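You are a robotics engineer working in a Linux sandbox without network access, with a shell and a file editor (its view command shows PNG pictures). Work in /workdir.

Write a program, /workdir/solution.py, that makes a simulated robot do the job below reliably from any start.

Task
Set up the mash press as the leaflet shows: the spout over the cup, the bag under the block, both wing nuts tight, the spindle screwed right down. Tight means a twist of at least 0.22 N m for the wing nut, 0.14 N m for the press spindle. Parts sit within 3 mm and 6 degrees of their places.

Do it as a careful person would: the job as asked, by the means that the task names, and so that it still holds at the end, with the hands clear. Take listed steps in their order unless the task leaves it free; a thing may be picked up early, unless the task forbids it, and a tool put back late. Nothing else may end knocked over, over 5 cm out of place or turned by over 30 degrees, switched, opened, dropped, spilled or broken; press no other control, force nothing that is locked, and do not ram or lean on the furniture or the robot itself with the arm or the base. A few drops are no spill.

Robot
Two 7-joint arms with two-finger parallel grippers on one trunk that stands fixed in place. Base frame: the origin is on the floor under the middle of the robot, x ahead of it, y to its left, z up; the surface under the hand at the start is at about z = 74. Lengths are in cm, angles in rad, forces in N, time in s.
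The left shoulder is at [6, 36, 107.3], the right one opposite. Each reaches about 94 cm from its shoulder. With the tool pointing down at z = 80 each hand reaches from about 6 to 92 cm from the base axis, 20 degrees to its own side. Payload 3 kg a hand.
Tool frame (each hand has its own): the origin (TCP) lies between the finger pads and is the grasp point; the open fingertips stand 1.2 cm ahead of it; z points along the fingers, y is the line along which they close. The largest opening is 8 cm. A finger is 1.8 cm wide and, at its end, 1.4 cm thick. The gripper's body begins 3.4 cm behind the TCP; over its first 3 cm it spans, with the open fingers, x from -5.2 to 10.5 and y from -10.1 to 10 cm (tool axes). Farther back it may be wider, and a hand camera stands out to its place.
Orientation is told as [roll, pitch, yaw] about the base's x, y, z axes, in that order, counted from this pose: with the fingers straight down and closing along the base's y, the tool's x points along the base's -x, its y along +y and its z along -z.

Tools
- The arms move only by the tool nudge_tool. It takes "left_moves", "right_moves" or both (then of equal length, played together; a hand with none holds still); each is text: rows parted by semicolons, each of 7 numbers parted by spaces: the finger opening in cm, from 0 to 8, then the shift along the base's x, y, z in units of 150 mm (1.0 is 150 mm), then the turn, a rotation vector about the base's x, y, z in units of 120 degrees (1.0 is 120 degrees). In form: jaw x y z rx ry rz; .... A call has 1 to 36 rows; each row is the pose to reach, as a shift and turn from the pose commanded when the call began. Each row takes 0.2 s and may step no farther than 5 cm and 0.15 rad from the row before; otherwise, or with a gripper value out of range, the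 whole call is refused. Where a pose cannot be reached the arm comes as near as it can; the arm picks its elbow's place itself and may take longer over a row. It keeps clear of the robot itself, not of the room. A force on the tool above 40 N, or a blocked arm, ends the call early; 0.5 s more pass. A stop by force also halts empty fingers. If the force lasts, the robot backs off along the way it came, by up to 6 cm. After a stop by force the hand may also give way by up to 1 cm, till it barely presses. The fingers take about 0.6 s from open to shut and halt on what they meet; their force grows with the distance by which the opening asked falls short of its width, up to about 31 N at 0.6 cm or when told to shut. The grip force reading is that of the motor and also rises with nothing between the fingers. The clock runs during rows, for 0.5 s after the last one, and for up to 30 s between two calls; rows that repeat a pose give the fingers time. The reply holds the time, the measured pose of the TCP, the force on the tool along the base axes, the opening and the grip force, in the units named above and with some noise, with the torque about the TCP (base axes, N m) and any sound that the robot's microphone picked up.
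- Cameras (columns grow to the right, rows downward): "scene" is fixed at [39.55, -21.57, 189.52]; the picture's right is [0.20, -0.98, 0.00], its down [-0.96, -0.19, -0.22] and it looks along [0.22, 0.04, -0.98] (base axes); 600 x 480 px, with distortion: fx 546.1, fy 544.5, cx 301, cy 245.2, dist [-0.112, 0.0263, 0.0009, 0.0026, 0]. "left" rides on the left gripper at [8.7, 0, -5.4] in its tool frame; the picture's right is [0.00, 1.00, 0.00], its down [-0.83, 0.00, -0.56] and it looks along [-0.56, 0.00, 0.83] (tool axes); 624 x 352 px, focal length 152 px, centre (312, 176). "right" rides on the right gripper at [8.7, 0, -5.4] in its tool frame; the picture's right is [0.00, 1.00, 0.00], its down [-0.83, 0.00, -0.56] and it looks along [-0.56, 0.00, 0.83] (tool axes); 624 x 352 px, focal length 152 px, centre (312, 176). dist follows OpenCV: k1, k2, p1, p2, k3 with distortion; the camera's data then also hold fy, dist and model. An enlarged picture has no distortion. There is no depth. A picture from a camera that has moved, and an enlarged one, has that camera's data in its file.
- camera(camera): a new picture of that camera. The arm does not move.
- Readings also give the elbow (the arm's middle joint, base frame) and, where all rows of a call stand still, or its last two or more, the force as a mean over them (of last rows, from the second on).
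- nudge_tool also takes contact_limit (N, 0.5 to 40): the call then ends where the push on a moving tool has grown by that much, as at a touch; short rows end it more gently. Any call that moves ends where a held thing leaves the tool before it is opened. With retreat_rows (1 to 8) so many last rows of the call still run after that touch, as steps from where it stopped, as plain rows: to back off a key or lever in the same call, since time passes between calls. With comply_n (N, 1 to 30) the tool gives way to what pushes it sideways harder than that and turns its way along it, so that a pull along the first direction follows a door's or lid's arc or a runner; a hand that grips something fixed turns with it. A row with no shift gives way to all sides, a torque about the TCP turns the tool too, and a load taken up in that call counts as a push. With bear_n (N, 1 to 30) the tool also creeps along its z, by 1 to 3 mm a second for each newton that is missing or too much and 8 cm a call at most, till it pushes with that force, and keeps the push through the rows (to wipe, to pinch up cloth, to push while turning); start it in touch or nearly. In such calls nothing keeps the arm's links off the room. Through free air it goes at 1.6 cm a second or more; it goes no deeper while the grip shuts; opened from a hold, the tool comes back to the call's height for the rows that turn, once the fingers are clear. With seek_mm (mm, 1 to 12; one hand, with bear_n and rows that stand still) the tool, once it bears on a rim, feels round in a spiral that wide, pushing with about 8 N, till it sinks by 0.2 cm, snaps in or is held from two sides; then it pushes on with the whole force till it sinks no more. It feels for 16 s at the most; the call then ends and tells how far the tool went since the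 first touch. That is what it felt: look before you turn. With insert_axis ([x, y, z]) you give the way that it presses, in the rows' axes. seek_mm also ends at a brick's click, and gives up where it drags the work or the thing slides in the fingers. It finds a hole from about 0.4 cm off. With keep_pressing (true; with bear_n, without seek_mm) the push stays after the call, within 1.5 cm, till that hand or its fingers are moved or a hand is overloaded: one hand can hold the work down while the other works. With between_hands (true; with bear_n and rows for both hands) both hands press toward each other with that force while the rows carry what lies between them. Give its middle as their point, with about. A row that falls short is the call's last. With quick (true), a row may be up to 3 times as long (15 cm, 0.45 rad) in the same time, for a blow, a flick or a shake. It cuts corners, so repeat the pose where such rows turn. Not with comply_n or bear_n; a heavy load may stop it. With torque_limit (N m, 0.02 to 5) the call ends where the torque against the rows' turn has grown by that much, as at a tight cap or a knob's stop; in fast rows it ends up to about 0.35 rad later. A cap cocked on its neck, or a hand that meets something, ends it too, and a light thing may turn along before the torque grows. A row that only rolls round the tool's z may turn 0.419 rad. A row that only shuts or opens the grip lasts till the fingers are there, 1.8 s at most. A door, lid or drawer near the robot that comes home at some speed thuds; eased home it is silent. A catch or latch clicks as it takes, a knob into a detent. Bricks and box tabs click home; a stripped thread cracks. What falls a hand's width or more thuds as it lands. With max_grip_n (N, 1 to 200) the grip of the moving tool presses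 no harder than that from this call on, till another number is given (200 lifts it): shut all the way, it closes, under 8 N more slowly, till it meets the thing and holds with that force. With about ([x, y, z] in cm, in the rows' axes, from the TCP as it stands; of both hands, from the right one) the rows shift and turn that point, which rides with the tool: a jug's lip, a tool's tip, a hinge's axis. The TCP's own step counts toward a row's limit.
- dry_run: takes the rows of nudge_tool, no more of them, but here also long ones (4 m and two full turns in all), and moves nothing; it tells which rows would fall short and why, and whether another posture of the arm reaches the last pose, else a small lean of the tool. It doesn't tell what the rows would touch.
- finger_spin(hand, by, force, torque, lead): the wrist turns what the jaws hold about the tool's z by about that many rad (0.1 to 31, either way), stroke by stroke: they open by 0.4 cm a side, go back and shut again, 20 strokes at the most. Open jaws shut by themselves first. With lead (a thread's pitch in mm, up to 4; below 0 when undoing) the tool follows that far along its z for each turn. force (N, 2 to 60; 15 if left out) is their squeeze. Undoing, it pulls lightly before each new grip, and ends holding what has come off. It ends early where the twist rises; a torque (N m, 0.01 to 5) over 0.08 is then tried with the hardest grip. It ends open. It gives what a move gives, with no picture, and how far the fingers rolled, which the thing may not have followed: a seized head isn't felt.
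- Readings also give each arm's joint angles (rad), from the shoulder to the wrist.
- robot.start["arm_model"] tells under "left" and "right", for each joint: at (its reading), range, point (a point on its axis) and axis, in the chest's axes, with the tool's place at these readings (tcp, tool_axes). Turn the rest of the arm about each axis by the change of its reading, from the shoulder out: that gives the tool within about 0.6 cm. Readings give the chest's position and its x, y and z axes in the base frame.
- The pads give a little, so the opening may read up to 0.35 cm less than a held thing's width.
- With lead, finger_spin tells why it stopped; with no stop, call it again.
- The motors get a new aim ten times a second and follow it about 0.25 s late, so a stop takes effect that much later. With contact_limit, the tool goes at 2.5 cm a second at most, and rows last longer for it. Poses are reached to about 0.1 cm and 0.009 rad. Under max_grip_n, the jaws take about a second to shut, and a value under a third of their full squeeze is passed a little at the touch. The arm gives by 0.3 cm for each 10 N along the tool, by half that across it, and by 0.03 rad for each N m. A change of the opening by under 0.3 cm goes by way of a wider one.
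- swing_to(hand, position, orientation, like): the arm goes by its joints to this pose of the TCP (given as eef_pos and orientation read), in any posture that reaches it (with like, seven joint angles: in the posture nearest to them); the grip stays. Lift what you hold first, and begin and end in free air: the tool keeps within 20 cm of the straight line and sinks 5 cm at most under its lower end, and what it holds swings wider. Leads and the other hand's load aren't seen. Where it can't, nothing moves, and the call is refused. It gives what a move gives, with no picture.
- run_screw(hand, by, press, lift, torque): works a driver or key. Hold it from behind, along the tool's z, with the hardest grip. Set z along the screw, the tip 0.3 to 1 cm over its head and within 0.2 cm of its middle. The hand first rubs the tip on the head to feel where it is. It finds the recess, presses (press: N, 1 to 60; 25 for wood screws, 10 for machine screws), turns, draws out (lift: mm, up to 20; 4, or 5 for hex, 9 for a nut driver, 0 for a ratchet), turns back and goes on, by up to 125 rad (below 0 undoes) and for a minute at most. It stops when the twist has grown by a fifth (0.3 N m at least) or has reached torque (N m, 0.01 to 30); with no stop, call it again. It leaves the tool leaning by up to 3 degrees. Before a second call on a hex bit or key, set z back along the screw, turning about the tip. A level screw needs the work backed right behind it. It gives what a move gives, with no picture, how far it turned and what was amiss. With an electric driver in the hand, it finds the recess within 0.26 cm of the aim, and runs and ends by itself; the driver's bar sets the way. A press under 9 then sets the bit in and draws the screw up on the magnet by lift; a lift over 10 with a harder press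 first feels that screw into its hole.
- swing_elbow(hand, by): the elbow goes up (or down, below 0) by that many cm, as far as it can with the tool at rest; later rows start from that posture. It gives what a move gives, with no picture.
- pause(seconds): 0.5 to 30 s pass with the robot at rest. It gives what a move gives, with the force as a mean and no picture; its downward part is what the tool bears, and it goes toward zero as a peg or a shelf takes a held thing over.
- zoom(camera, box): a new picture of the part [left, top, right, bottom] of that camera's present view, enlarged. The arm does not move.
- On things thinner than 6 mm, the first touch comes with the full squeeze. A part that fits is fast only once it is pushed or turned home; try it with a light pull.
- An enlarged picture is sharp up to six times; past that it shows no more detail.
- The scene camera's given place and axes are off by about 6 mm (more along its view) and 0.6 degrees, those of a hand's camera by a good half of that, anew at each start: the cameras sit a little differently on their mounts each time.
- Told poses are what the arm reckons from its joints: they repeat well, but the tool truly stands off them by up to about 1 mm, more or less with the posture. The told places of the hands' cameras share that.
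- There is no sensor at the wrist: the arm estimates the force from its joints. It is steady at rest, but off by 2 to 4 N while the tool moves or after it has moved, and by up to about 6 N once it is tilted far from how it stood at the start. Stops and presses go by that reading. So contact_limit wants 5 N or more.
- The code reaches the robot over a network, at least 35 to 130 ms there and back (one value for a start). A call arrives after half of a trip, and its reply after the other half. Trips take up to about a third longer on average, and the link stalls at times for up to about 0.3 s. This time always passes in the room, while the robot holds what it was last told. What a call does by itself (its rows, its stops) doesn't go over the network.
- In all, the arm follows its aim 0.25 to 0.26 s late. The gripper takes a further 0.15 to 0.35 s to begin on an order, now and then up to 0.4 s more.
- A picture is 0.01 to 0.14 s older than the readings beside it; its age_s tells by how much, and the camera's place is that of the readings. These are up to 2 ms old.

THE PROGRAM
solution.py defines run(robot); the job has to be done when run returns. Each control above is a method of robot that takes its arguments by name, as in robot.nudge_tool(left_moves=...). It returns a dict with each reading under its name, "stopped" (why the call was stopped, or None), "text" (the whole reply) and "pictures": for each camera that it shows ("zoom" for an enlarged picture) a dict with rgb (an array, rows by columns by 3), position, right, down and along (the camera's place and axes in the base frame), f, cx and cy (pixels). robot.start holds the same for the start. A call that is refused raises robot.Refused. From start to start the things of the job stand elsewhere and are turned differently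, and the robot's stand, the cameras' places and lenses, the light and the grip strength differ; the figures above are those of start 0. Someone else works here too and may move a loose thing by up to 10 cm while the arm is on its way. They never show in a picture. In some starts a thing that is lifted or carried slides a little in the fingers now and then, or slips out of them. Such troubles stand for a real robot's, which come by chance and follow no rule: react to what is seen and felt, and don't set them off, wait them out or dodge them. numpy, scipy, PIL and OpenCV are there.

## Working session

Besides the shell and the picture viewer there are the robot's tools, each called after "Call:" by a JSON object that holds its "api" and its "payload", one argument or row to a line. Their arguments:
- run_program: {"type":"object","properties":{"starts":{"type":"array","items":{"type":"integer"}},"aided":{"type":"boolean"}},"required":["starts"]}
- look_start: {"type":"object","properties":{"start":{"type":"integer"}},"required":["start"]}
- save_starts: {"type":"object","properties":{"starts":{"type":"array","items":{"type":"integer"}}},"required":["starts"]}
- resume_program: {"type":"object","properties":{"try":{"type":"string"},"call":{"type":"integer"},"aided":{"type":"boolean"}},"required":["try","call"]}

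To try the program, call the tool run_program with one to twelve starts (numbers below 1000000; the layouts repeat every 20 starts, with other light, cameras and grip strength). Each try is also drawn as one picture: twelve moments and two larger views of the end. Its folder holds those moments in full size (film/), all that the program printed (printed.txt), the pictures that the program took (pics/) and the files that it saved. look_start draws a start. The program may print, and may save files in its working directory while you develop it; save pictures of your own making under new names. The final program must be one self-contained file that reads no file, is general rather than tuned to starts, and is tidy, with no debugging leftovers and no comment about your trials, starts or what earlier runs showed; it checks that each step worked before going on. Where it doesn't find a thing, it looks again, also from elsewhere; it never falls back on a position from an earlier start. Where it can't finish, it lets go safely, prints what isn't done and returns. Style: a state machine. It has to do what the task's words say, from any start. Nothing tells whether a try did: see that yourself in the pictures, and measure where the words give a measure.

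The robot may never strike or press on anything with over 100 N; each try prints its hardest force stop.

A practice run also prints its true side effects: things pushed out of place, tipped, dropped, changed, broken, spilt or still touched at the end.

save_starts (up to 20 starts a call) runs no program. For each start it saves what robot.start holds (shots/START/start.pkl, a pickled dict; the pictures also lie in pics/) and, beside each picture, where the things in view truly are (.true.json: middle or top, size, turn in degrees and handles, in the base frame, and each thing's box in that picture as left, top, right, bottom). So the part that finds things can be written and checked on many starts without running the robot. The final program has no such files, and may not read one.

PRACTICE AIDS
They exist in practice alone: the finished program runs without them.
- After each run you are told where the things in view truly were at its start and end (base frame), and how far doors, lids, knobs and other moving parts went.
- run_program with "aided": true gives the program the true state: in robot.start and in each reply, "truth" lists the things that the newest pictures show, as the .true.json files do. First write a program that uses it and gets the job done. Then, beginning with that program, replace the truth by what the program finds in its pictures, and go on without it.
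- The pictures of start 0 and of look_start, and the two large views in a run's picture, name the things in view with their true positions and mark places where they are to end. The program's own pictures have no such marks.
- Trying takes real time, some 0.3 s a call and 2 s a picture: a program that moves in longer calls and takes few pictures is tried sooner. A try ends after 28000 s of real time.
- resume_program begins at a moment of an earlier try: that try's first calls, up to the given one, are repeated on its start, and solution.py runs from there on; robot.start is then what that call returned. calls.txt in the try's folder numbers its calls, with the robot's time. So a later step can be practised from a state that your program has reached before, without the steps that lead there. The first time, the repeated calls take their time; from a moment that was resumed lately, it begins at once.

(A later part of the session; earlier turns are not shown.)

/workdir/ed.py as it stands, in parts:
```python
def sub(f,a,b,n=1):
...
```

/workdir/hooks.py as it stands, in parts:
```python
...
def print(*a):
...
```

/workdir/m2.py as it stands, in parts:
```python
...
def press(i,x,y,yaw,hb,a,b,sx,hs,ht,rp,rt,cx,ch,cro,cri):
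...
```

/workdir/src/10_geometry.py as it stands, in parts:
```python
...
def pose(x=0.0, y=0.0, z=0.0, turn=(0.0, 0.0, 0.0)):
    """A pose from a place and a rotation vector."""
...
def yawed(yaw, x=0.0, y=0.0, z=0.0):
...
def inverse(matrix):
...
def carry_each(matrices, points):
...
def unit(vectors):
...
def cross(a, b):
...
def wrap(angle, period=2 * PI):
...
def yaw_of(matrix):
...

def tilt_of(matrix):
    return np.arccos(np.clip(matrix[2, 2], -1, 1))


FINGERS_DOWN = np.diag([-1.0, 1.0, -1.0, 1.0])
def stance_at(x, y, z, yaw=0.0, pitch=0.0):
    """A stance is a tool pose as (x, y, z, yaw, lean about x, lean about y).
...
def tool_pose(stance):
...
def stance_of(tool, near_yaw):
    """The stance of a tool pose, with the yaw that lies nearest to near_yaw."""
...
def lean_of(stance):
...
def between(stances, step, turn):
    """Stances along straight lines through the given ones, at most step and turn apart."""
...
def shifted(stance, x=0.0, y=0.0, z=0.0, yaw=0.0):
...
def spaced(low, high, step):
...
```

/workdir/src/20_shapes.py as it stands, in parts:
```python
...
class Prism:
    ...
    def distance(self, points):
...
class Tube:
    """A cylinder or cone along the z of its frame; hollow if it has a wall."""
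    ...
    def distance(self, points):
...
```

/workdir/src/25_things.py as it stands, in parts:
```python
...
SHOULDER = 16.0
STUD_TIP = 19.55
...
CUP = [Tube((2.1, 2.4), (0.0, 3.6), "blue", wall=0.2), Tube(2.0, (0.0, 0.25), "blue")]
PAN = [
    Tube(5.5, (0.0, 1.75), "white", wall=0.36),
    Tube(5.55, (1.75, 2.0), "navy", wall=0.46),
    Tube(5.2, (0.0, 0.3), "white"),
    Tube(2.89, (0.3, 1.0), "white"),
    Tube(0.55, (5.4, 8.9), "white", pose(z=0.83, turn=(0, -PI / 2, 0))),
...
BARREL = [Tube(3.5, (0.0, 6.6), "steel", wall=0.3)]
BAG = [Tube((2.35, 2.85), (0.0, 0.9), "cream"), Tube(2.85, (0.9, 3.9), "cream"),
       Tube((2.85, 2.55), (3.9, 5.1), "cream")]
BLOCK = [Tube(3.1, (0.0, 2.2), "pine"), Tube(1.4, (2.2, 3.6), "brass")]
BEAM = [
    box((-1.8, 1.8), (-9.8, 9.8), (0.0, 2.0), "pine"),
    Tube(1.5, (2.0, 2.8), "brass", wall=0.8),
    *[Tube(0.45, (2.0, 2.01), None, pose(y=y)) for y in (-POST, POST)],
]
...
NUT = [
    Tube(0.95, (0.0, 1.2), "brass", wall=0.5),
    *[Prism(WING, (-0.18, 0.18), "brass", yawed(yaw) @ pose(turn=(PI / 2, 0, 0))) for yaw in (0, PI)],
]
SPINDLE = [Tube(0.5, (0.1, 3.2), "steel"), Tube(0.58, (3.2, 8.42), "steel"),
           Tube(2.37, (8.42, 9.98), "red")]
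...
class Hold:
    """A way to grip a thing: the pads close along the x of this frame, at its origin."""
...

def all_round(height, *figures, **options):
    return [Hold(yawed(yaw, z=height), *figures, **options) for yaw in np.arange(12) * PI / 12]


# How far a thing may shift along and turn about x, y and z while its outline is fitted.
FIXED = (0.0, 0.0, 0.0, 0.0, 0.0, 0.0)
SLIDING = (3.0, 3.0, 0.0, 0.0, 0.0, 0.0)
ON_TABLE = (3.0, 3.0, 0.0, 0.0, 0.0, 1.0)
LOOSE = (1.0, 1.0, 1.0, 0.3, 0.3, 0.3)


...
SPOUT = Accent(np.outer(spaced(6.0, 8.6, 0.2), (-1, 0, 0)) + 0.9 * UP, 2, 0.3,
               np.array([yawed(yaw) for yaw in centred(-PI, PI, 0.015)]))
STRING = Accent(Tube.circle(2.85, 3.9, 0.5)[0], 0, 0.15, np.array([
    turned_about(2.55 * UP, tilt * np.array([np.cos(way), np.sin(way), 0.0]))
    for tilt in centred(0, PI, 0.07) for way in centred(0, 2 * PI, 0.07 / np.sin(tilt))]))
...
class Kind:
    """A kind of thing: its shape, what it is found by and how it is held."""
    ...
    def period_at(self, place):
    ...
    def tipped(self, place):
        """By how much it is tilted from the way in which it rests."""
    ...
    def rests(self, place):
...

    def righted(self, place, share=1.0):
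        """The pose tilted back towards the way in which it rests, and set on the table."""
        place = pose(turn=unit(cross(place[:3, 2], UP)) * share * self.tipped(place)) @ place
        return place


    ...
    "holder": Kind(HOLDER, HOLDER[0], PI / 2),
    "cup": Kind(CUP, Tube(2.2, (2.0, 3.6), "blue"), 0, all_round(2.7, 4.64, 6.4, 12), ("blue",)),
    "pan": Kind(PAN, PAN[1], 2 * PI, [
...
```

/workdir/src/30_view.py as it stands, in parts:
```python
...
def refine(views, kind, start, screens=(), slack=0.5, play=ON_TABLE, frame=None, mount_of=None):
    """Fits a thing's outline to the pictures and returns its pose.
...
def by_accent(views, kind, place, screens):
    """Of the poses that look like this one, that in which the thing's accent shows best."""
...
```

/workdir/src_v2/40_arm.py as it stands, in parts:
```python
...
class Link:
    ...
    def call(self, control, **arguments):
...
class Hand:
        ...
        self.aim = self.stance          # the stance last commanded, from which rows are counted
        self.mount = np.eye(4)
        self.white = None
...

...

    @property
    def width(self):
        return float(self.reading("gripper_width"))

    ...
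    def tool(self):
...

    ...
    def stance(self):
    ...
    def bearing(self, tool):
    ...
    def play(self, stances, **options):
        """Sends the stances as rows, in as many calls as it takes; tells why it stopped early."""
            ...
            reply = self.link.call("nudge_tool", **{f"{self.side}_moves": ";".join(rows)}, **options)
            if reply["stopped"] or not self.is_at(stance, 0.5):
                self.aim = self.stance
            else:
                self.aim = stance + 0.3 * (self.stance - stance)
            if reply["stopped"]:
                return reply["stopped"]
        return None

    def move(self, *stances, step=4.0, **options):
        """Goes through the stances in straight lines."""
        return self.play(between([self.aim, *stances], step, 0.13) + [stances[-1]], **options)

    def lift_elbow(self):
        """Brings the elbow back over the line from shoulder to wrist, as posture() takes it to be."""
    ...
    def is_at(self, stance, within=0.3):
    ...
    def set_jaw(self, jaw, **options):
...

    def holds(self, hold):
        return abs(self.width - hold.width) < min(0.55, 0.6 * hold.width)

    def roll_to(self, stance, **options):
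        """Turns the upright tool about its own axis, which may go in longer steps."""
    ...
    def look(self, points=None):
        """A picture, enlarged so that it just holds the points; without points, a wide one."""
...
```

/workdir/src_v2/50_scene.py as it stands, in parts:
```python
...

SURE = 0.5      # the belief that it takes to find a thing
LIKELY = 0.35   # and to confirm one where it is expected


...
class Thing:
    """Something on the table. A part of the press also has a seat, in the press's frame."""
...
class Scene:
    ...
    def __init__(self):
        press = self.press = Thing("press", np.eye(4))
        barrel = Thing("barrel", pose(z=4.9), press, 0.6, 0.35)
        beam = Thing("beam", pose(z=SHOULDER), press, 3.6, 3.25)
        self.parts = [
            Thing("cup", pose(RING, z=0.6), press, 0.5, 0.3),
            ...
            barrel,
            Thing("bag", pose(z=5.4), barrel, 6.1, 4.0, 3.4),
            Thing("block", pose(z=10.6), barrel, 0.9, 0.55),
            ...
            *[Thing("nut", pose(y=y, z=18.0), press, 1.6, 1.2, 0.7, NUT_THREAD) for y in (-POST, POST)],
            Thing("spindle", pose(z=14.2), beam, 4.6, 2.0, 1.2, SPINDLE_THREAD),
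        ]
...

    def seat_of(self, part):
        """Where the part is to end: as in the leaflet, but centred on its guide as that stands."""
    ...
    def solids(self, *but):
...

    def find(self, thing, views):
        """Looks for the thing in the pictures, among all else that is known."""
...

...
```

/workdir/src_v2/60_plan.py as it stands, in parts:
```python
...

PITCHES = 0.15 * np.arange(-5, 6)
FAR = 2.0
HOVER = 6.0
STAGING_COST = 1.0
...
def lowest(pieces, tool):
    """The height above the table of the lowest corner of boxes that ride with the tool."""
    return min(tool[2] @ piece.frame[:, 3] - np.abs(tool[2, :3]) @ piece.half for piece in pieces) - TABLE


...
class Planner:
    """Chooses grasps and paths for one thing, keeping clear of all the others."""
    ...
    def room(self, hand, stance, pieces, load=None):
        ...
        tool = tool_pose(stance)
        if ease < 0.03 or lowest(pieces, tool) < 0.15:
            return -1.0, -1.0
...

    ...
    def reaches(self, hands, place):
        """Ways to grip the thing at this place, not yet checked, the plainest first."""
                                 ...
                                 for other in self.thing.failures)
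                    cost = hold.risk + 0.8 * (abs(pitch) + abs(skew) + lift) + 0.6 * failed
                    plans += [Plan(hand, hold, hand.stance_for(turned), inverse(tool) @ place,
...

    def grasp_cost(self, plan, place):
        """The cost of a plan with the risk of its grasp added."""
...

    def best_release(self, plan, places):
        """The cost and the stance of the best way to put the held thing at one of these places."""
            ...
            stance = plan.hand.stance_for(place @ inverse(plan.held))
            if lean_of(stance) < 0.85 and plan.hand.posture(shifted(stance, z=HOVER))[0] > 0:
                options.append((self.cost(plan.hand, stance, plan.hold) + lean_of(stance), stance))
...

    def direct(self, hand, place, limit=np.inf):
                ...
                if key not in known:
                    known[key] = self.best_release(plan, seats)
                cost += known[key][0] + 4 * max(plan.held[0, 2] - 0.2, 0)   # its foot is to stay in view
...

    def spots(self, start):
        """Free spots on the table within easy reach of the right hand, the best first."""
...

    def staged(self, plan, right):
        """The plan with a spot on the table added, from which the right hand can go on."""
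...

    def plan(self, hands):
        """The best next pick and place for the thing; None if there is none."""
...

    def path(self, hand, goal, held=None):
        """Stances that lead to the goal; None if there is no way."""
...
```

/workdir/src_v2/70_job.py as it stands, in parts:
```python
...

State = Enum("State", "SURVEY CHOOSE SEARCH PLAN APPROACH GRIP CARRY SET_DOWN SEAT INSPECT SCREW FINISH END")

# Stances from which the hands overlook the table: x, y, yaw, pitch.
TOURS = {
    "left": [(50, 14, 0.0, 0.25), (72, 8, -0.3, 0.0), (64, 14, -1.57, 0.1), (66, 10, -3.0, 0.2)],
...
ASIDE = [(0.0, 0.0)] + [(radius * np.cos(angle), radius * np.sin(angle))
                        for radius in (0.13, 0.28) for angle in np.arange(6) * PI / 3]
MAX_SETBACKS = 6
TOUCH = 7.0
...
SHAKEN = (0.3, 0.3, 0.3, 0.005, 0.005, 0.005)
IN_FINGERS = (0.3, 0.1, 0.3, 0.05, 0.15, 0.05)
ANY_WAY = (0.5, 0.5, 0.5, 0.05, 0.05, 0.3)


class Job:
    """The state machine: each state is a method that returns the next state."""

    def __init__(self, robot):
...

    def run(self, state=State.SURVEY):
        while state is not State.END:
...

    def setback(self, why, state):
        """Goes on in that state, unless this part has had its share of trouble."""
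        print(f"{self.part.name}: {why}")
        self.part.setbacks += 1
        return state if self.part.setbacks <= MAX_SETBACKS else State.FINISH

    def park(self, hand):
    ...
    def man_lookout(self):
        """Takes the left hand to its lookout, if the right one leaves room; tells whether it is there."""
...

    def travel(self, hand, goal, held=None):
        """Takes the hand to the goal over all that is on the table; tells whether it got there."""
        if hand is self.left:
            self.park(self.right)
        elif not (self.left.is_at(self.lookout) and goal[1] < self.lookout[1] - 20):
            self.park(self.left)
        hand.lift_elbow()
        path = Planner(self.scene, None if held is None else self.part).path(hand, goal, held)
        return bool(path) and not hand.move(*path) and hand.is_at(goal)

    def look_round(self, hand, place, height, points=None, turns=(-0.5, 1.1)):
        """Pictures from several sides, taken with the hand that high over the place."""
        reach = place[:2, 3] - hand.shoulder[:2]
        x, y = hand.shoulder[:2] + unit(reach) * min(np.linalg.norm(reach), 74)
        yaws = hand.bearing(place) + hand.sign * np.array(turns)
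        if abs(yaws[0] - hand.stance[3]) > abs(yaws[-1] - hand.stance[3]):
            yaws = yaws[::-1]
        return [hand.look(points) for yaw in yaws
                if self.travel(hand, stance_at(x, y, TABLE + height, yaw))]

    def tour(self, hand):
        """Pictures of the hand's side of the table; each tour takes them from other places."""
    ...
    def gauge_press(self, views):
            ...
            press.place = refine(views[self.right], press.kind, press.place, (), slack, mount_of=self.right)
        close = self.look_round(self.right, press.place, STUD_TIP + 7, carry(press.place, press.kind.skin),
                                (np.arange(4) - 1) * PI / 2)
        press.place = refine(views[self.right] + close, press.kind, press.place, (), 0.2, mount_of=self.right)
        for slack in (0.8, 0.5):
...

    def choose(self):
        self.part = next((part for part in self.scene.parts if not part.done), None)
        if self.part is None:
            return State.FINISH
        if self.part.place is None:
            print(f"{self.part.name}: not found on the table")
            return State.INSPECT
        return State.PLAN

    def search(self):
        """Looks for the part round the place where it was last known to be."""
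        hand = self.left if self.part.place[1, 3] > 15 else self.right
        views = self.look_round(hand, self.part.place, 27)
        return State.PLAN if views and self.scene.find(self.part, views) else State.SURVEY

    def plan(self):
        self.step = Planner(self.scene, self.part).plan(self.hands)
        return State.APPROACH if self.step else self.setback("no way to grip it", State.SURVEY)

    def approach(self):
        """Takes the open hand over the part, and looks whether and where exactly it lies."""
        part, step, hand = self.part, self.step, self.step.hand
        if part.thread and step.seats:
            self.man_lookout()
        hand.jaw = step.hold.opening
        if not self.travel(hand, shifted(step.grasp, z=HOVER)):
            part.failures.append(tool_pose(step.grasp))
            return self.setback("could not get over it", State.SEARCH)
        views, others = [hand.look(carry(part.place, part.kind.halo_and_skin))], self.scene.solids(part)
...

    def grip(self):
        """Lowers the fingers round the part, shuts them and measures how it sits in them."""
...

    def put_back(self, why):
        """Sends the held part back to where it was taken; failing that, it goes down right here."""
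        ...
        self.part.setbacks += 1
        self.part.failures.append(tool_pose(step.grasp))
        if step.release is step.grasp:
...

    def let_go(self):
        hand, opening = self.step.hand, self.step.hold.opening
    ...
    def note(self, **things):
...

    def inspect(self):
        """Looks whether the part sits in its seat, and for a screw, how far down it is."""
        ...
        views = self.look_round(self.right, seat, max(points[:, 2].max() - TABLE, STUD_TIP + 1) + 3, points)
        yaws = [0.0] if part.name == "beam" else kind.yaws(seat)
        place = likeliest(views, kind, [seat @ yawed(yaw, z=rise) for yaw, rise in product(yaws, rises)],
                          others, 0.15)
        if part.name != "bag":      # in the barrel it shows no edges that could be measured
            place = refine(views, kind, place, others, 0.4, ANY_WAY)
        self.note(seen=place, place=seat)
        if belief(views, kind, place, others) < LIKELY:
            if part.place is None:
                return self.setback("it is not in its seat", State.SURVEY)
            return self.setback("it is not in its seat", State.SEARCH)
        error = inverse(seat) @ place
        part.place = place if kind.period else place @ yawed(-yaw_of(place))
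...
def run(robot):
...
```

```bash
cd /workdir; cat > tmp/e1.py <<'EOF'
from ed import sub
# geometry
sub('10_geometry.py','''def tilt_of(matrix):
    return np.arccos(np.clip(matrix[2, 2], -1, 1))''','''def tilt_of(matrix):
    return np.arccos(np.clip(matrix[..., 2, 2], -1, 1))''')
# things
sub('25_things.py','''def all_round(height, *figures, **options):
    return [Hold(yawed(yaw, z=height), *figures, **options) for yaw in np.arange(12) * PI / 12]
''','''def all_round(height, *figures, **options):
    return [Hold(yawed(yaw, z=height), *figures, **options) for yaw in np.arange(12) * PI / 12]


def end_to_end(height, length, y=0.0, **options):
    """A hold that closes along the thing's z, for when it lies on its side."""
    return Hold(pose(y=y, z=height, turn=(0, PI / 2, 0)), length, min(length + 2.2, 8.0),
                seats=False, risk=0.4, **options)
''')
sub('25_things.py','''    def righted(self, place, share=1.0):
        """The pose tilted back towards the way in which it rests, and set on the table."""
        place = pose(turn=unit(cross(place[:3, 2], UP)) * share * self.tipped(place)) @ place
        return place
''','''    def settled(self, place):
        """A measured pose with a round thing's x made level, and made to rest if it all but does."""
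        if not self.period:
            place = place @ yawed(np.arctan2(-place[2, 0], place[2, 1]))
        return yawed(yaw_of(place), *place[:2, 3], TABLE) @ self.rest if self.rests(place) else place
''')
s=open('src/25_things.py').read()
a=s.index('    "cup": Kind(CUP')
s=s[:a]+'''    "cup": Kind(CUP, Tube(2.2, (2.0, 3.6), "blue"), 0, [
        *all_round(2.7, 4.64, 6.4, 12),
        *all_round(1.5, 4.45, 6.4, 12, seats=False, risk=0.1),
        end_to_end(1.8, 3.6, force=12, back=1.8)], ("blue",)),
    "pan": Kind(PAN, PAN[1], 2 * PI, [
        Hold(yawed(yaw) @ pose(-5.32, z=1.8), 0.38, 1.5, risk=0.15 * abs(yaw))
        for yaw in spaced(-PI, PI, PI / 9)[1:] if abs(yaw) > 0.1], ("bright", "cream", "navy"), SPOUT),
    "barrel": Kind(BARREL, Tube(3.0, (6.0, 6.6), "dark"), 0, [
        *all_round(5.6, 7.0, 8.0),
        *all_round(3.8, 7.0, 8.0, seats=False, back=0.6, risk=0.1),
        end_to_end(3.3, 6.6, back=3.0)], ("dim", "dark")),
    "bag": Kind(BAG, Tube(2.7, (4.0, 5.2), "cream"), 0, [
        *all_round(4.4, 5.6, 7.6, 6),
        *all_round(3.0, 5.6, 7.6, 6, seats=False, back=0.3, risk=0.1),
        end_to_end(2.55, 5.1, force=6, back=1.0)], ("cream",), STRING),
    "block": Kind(BLOCK, Tube(3.1, (1.6, 2.2), "pine"), 0, [
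        *all_round(3.65, 2.73, 4.5, floor=2.2),
        *all_round(1.4, 6.15, 7.6, seats=False, back=0.4),
        end_to_end(1.8, 3.6, back=0.8)], ("pine", "brass")),
    "beam": Kind(BEAM, BEAM[0], PI, [
        Hold(pose(z=1.6), 3.57, 5.4),
        *[Hold(pose(y=y, z=1.6), 3.57, 5.4, seats=False, risk=0.1 * abs(y) - 0.3)
          for y in (-8.8, -6.0, -3.5, 3.5, 6.0, 8.8)],
        *[end_to_end(1.0, 2.0, y, back=0.6) for y in (-6.0, -3.0, 3.0, 6.0)]], ("pine", "brass")),
    "nut": Kind(NUT, Tube(0.95, (0.6, 1.4), "brass"), PI, [
        Hold(yawed(PI / 2, z=1.5), 1.8, 3.8),
        *[Hold(yawed(PI / 2 + yaw, z=1.5), 1.8, 4.4, seats=False) for yaw in (-0.4, 0.4)],
        Hold(pose(z=2.0), 4.15, 5.8, seats=False, skews=(0.0, -0.15, 0.15)),
        *[Hold(yawed(yaw, z=1.85), 4.05, 5.6, seats=False, floor=-0.12, risk=0.3) for yaw in (-0.37, 0.37)],
        end_to_end(0.8, 1.5)], ("brass",)),
    "spindle": Kind(SPINDLE, SPINDLE[2], 0, [
        Hold(pose(z=9.2), 4.55, 6.8),
        *[Hold(yawed(spin, z=9.2), 4.55, 6.4, seats=False, skews=(0.0, -0.2, 0.2), risk=0.3)
          for spin in (-0.3, 0.3)],
        *[Hold(yawed(spin, z=z), 1.25, 3.2, seats=False, skews=(0.0, -0.3, 0.3, -0.55, 0.55))
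          for z, spin in product((2.2, 4.2, 6.2), (0.0, -0.3, 0.3))],
        *[end_to_end(9.2, 1.56, skews=(0.0, -0.3, 0.3), back=back) for back in (2.0, 2.4)]],
        ("red",), rest=pose(z=0.63, turn=(np.radians(80), 0, 0))),
}


'''
open('src/25_things.py','w').write(s)
# arm
sub('40_arm.py','''            if reply["stopped"] or not self.is_at(stance, 0.5):
                self.aim = self.stance
            else:
                self.aim = stance + 0.3 * (self.stance - stance)
            if reply["stopped"]:
                return reply["stopped"]
        return None

    def move(self, *stances, step=4.0, **options):
        """Goes through the stances in straight lines."""
        return self.play(between([self.aim, *stances], step, 0.13) + [stances[-1]], **options)
''','''            self.aim = self.stance if reply["stopped"] else stance.copy()
            if reply["stopped"]:
                return reply["stopped"]
        return None

    def move(self, *stances, step=4.0, **options):
        """Goes through the stances in straight lines, then corrects its aim by where it got to."""
        stopped = self.play(between([self.aim, *stances], step, 0.13) + [stances[-1]], **options)
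        self.aim += (self.stance - self.aim) * (0.3 if self.is_at(self.aim, 0.5) else 1.0)
        return stopped

    def feel_in(self):
        """Bears down and feels round in a spiral; tells whether the held thing sank into place."""
        stopped = self.play([self.aim] * 3, bear_n=8, seek_mm=7, insert_axis=[0, 0, -1])
        self.aim = self.stance
        return "sank" in (stopped or "")
''')
sub('40_arm.py','''    def holds(self, hold):
        return''','''    def holds(self, hold):
        if self.link.reply.get("stopped"):      # the fingers may still be closing on nothing
            self.link.call("pause", seconds=1.0)
        return''')
# scene
sub('50_scene.py','''SURE = 0.5      # the belief that it takes to find a thing
LIKELY = 0.35   # and to confirm one where it is expected
''','''CLEAR = 0.68    # the belief that leaves no doubt about how a thing lies,
SURE = 0.5      # that which it takes to find one,
LIKELY = 0.35   # and that which confirms one where it is expected
''')
sub('50_scene.py','''        barrel = Thing("barrel", pose(z=4.9), press, 0.6, 0.35)
        beam = Thing("beam", pose(z=SHOULDER), press, 3.6, 3.25)
''','''        barrel = Thing("barrel", pose(z=4.9), press, 0.6, 0.35)
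''')
sub('50_scene.py','pose(z=5.4), barrel,','pose(z=5.4), press,')
sub('50_scene.py','''            beam,
''','''            Thing("beam", pose(z=SHOULDER), press, 3.6, 3.25),
''')
sub('50_scene.py','pose(z=14.2), beam,','pose(z=14.2), press,')
s=open('src/50_scene.py').read()
a=s.index('    def find(self')
s=s[:a]+'''    def find(self, thing, views, least=SURE, enough=0.0):
        """Looks for the thing at rest and, unless the belief in that is enough, lying in any way."""
        others, thing.place = self.solids(thing), None
        best = least
        for finder, doubt in ((search, 0.0), (hunt, 0.04)):
            for merit, place in finder(views, thing.kind, others):
                if merit - doubt > best and np.mean(distance(others, carry(place, thing.kind.skin)) < 0.1) < 0.25:
                    best, thing.place = merit - doubt, thing.kind.settled(place)
            if best > enough:
                break
        return thing.place is not None

    def find_all(self, views):
        """Large things go first, as they explain what would pass for small ones."""
        for thing in sorted(self.things, key=lambda thing: -thing.kind.size):
            if thing.place is None:
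                self.find(thing, views)
        for part in self.parts:
            if part.place is None:
                self.find(part, views, enough=SURE)


'''
open('src/50_scene.py','w').write(s)
# plan
sub('60_plan.py','''PITCHES = 0.15 * np.arange(-5, 6)
''','''PITCHES = 0.15 * np.arange(-7, 8)
LEANS = np.array([pose(turn=(roll, 0, 0)) @ pose(turn=(0, pitch, 0)) @ FINGERS_DOWN
                  for pitch, roll in product(0.1 * np.arange(-13, 14), 0.25 * np.arange(-3, 4))])
''')
sub('60_plan.py','''    return min(tool[2] @ piece.frame[:, 3] - np.abs(tool[2, :3]) @ piece.half for piece in pieces) - TABLE
''','''    ups = tool[..., 2, :]
    return np.min([ups @ piece.frame[:, 3] - np.abs(ups[..., :3]) @ piece.half for piece in pieces], 0) - TABLE
''')
sub('60_plan.py','lowest(pieces, tool) < 0.15','lowest(pieces, tool) < 0.12')
sub('60_plan.py','0.8 * (abs(pitch) + abs(skew) + lift)','0.8 * (abs(pitch) + abs(slope) + abs(skew) + lift)')
sub('60_plan.py','''    def best_release(self, plan, places):''','''    def best_release(self, plan, places, most_lean):''')
sub('60_plan.py','lean_of(stance) < 0.85 and','lean_of(stance) < most_lean and')
sub('60_plan.py','self.best_release(plan, seats)','self.best_release(plan, seats, 0.85)')
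s=open('src/60_plan.py').read()
a=s.index('    def staged(self'); b=s.index('    def path(self')
s=s[:a]+'''    def attitudes(self, plan):
        """The best ways to set the held thing down, as (cost, its pose over the table's origin).

        A fallen thing is to be turned till it settles by itself as it rests, or else at least some
        of the way; failing that, it is only moved to where it can be gripped better.
        """
        kind = self.thing.kind
        before = abs(kind.tipped(self.thing.place))
        tools = LEANS if before > 0.02 else tool_pose(plan.grasp)[None]
        places = tools @ plan.held
        points = carry_each(places, kind.cloud)
        bottoms = points[..., 2].min(axis=1)
        falls = np.maximum(bottoms - TABLE + 0.45 - lowest(plan.hold.gripper, tools), 0.0)
        after = np.abs(kind.tipped(places))
        costs = np.select([after < 0.45, after < before - 0.55], [2 * after, 3 + after], 6.0)
        costs += 1.5 * falls + 0.4 * (PI - tilt_of(tools))
        return [(costs[k], pose(*-points[k, :, :2].mean(axis=0), TABLE + falls[k] - bottoms[k]) @ places[k])
                for k in np.argsort(costs)[:2] if falls[k] < 2.5]

    def staged(self, plan, lying, right):
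        """The plan with a spot added to set the thing down, from which the right hand can go on."""
        kind, best = self.thing.kind, replace(plan, cost=99.0)
        for spot in self.spots(plan.grasp[:2]):
            moved = [yawed(yaw, *spot) @ lying for yaw in np.arange(12) * PI / 6]
            moved = [place for place in moved
                     if self.tree.query(carry(place, kind.cloud), distance_upper_bound=FAR)[0].min() > 1.5]
            for places in [[place] for place in moved] if kind.period_at(lying) else [moved]:
                cost, release = self.best_release(plan, places, 1.5)
                cost += plan.cost
                if cost < best.cost and kind.rests(self.thing.place):
                    onward = self.direct(right, kind.settled(places[0]), best.cost - cost)
                    cost += onward.cost if onward else np.inf
                if cost < best.cost:
                    best = replace(plan, cost=cost, release=release)
            if best.release is not None:
                return best
        return None

    def plan(self, hands):
        """The best next pick and place for the thing; None if there is none."""
        right, place = hands[0], self.thing.place
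        direct = self.direct(right, place) if abs(self.thing.kind.tipped(place)) < 0.13 else None
        if direct and direct.cost < STAGING_COST + 0.6:
            return direct
        options = []
        for plan in self.reaches(hands, place):
            if len(options) < 6 or plan.cost < options[5][0].cost:
                if np.isfinite(cost := self.grasp_cost(plan, place)):
                    options += [(replace(plan, cost=cost + more), lying) for more, lying in self.attitudes(plan)]
                    options.sort(key=lambda option: option[0].cost)
        for plan, lying in options[:6]:
            if staged := self.staged(plan, lying, right):
                return direct if direct and direct.cost < staged.cost + STAGING_COST else staged
        return direct

'''+s[b:]
open('src/60_plan.py','w').write(s)
EOF
PYTHONPATH=. python3 tmp/e1.py
cat > tmp/e2.py <<'EOF'
from ed import sub
s=open('src/70_job.py').read()
def cut(a,b,new=''):
    global s
    i=s.index(a); j=s.index(b,i); s=s[:i]+new+s[j:]
cut('State = Enum','\n# Stances from','''State = Enum("State", "SURVEY CHOOSE SEARCH EXAMINE PLAN APPROACH GRIP CARRY SET_DOWN SEAT INSPECT SCREW "
                      "FINISH END")
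''')
cut('MAX_SETBACKS = 6','\n\nclass Job','''FOUR_SIDES = (np.arange(4) - 1) * PI / 2
MAX_SETBACKS = 12
TOUCH = 7.0
''')
cut('    def run(self, state','    def setback','''    def run(self):
        state = State.SURVEY
        while state is not State.END:
            state = getattr(self, state.name.lower())()

''')
cut('    @property\n    def lookout','    def tour(self','''    def travel(self, hand, goal, held=None):
        """Takes the hand to the goal over all that is on the table; tells whether it got there."""
        self.park(self.right if hand is self.left else self.left)
        hand.lift_elbow()
        path = Planner(self.scene, None if held is None else self.part).path(hand, goal, held)
        return bool(path) and not hand.move(*path) and hand.is_at(goal)

    def look_round(self, hand, place, height, points=None, turns=(-0.5, 1.1), back=0.0):
        """Pictures from several sides, with the hand that high up and that far back from the place."""
        yaws, views = hand.bearing(place) + hand.sign * np.array(turns), []
        if abs(yaws[0] - hand.stance[3]) > abs(yaws[-1] - hand.stance[3]):
            yaws = yaws[::-1]
        for yaw in yaws:
            reach = (place - yawed(yaw) @ pose(back))[:2, 3] - hand.shoulder[:2]
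            x, y = hand.shoulder[:2] + unit(reach) * np.clip(np.linalg.norm(reach), 30, 74)
            if self.travel(hand, stance_at(x, y, TABLE + height, yaw)):
                views.append(hand.look(points))
        return views

''')
s=s.replace('''        close = self.look_round(self.right, press.place, STUD_TIP + 7, carry(press.place, press.kind.skin),
                                (np.arange(4) - 1) * PI / 2)
''','''        close = self.look_round(self.right, press.place, STUD_TIP + 7, carry(press.place, press.kind.skin),
                                FOUR_SIDES)
''')
cut('    def choose(self','    def plan(self','''    def choose(self):
        self.part = next((part for part in self.scene.parts if not part.done), None)
        if self.part is None:
            return State.FINISH
        if self.part.place is None:
            print(f"{self.part.name}: not found on the table")
            return State.INSPECT
        return State.PLAN if self.part.kind.rests(self.part.place) else State.EXAMINE

    def locate(self, close):
        """Looks for the part from four sides of where it was last known to be."""
        part = self.part
        middle = carry(part.place, part.kind.skin).mean(axis=0)
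        frame = middle + (part.kind.size / 2 + 2) * np.vstack([np.eye(3), -np.eye(3)]) if close else None
        views = self.look_round(self.left if middle[1] > 15 else self.right, pose(*middle),
                                24 if close else 27, frame, FOUR_SIDES, back=10)
        return len(views) > 1 and self.scene.find(part, views, LIKELY if close else SURE, CLEAR)

    def search(self):
        if not self.locate(close=False):
            return State.SURVEY
        return State.PLAN if self.part.kind.rests(self.part.place) else State.EXAMINE

    def examine(self):
        """Takes close pictures of a part that has fallen, to tell exactly how it lies."""
        return State.PLAN if self.locate(close=True) else self.setback("cannot make it out", State.SURVEY)

''')
s=s.replace('''        if part.thread and step.seats:
            self.man_lookout()
''','')
cut('    def grip(self','    def put_back','''    def in_fingers(self, expected, around=np.zeros((0, 3))):
        """The held part's pose in the tool frame by its outline, and the picture that shows it."""
        part, hand = self.part, self.step.hand
        part.place = hand.tool @ expected
        view = hand.look(np.vstack([carry(part.place, part.kind.halo_and_skin), around]))
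        place = refine([view], part.kind, part.place, self.scene.solids(part), 0.4, IN_FINGERS, hand.tool)
        return inverse(hand.tool) @ place, view

    def grip(self):
        """Lowers the fingers round the part, shuts them and notes how it looks in them."""
        part, step, hand = self.part, self.step, self.step.hand
        hand.lift_elbow()
        if not hand.move(shifted(step.grasp, z=HOVER - 0.5), shifted(step.grasp, z=2.5), contact_limit=TOUCH):
            hand.move(step.grasp, step=0.3, contact_limit=TOUCH)
        if hand.is_at(step.grasp):
            hand.set_jaw(0.0, max_grip_n=step.hold.force)
            if hand.holds(step.hold):
                step.seen, _ = self.in_fingers(step.held)
                return State.CARRY
            hand.set_jaw(step.hold.opening)
        part.failures.append(tool_pose(step.grasp))
        hand.move(shifted(hand.aim, z=HOVER))
        return self.setback("could not grip it", State.SEARCH)

    def carry(self):
        part, step, hand = self.part, self.step, self.step.hand
        height = part.mouth - part.drop + 2.5 if step.seats else 2.0
        arrived = self.travel(hand, shifted(step.release, z=height), step.held)
        if not hand.holds(step.hold):
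            return self.lost()
        if not arrived:
            return self.put_back("could not carry it over")
        return State.SEAT if step.seats else State.SET_DOWN

    def lost(self):
        """A part that slips out over its seat may have fallen into it."""
        part, hand = self.part, self.step.hand
        part.place = pose(*(hand.tool @ self.step.held)[:2, 3], TABLE)
        hand.set_jaw(self.step.hold.opening)
        over_seat = np.linalg.norm((part.place - self.scene.seat_of(part))[:2, 3]) < 3
        return self.setback("it slipped from the fingers", State.INSPECT if over_seat else State.SEARCH)

''')
cut('    def let_go(self','    def inspect(self','''    def let_go(self, back=0.0):
        """Opens the fingers and draws them up, and that far back along themselves."""
        hand = self.step.hand
        hand.set_jaw(self.step.hold.opening)
        self.part.place = hand.tool @ self.step.held
        hand.move(shifted(hand.aim, *1.5 * UP - back * hand.tool[:3, 2]), step=0.75)

    def set_down(self):
        hand = self.step.hand
        hand.lift_elbow()
        hand.move(shifted(self.step.release, z=-0.2), step=0.3, contact_limit=TOUCH)
        self.let_go(back=2.0)
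        return self.setback("set down to be gripped anew", State.SEARCH)

    def sight(self):
        """The held part's pose in the tool frame, as it may have slid; measures a loose guide anew."""
        part, step, guide = self.part, self.step, self.part.guide
        if guide is self.scene.press:
            seen, _ = self.in_fingers(step.seen)
        else:
            seen, view = self.in_fingers(step.seen, carry(guide.place, guide.kind.skin))
            guide.place = refine([view], guide.kind, guide.place, self.scene.solids(guide), 0.2, SLIDING)
        slid = np.linalg.norm(carry(seen, part.kind.skin) - carry(step.seen, part.kind.skin), axis=1).max()
        return seen @ inverse(step.seen) @ step.held if slid > (0.55 if part.thread else 0.3) else step.held

    def seat(self):
        """Lowers the held part home by touch; after a miss it rises to aim a little aside."""
        part, step, hand = self.part, self.step, self.step.hand
        hand.lift_elbow()
        held, seat = self.sight(), self.scene.seat_of(part)
        turn = yaw_of(inverse(seat) @ hand.tool @ held)
        turn -= wrap(turn, part.kind.period) if part.keyed else 0.0
        goal = shifted(stance_of(seat @ yawed(turn) @ inverse(held), hand.stance[3]), *ASIDE[step.misses])
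        hand.move(shifted(goal, z=part.mouth + 1.6))
        hand.move(shifted(goal, z=part.mouth + 0.7), step=0.25, contact_limit=TOUCH)
        hand.move(shifted(goal, z=part.drop - part.press_on), step=0.25, contact_limit=TOUCH)
        caught = goal[2] + part.caught
        if part.thread and hand.stance[2] > caught and hand.holds(step.hold) and hand.feel_in():
            caught += 0.3
        if hand.stance[2] < caught and hand.holds(step.hold):
            self.let_go()
            return State.INSPECT
        if hand.holds(step.hold):
            hand.move(np.r_[hand.aim[:2], goal[2] + part.mouth + 2.0, hand.aim[3:]], step=0.6)
        if not hand.holds(step.hold):
            return self.lost()
        step.misses += 1
        tries = 3 if part.thread else len(ASIDE)
        return State.SEAT if step.misses < tries else self.put_back("it does not go in")

''')
s=s.replace('''        yaws = [0.0] if part.name == "beam" else kind.yaws(seat)
''','''        yaws = [0.0] if part.keyed else kind.yaws(seat)
''').replace('''        if part.name != "bag": ''','''        if part.name == "pan":
            place = by_accent(views, kind, place, others)
        if part.name != "bag": ''').replace('''        self.note(seen=place, place=seat)
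''','').replace('''            if part.place is None:
                return self.setback("it is not in its seat", State.SURVEY)
            return self.setback("it is not in its seat", State.SEARCH)
''','''            return self.setback("it is not in its seat", State.SURVEY if part.place is None else State.SEARCH)
''')
s=s.replace('''        self.part.setbacks += 1
        self.part.failures.append(tool_pose(step.grasp))''','''        self.part.failures.append(tool_pose(step.grasp))''')
open('src/70_job.py','w').write(s)
sub('25_things.py','''LOOSE = (1.0, 1.0, 1.0, 0.3, 0.3, 0.3)
''','''IN_FINGERS = (0.3, 0.1, 0.3, 0.05, 0.15, 0.05)
IN_SEAT = (0.5, 0.5, 0.5, 0.05, 0.05, 0.3)
LOOSE = (1.0, 1.0, 1.0, 0.3, 0.3, 0.3)
''')
sub('70_job.py','ANY_WAY','IN_SEAT')
EOF
PYTHONPATH=. python3 tmp/e2.py; ./build.sh
```

```text
1774 solution.py
```

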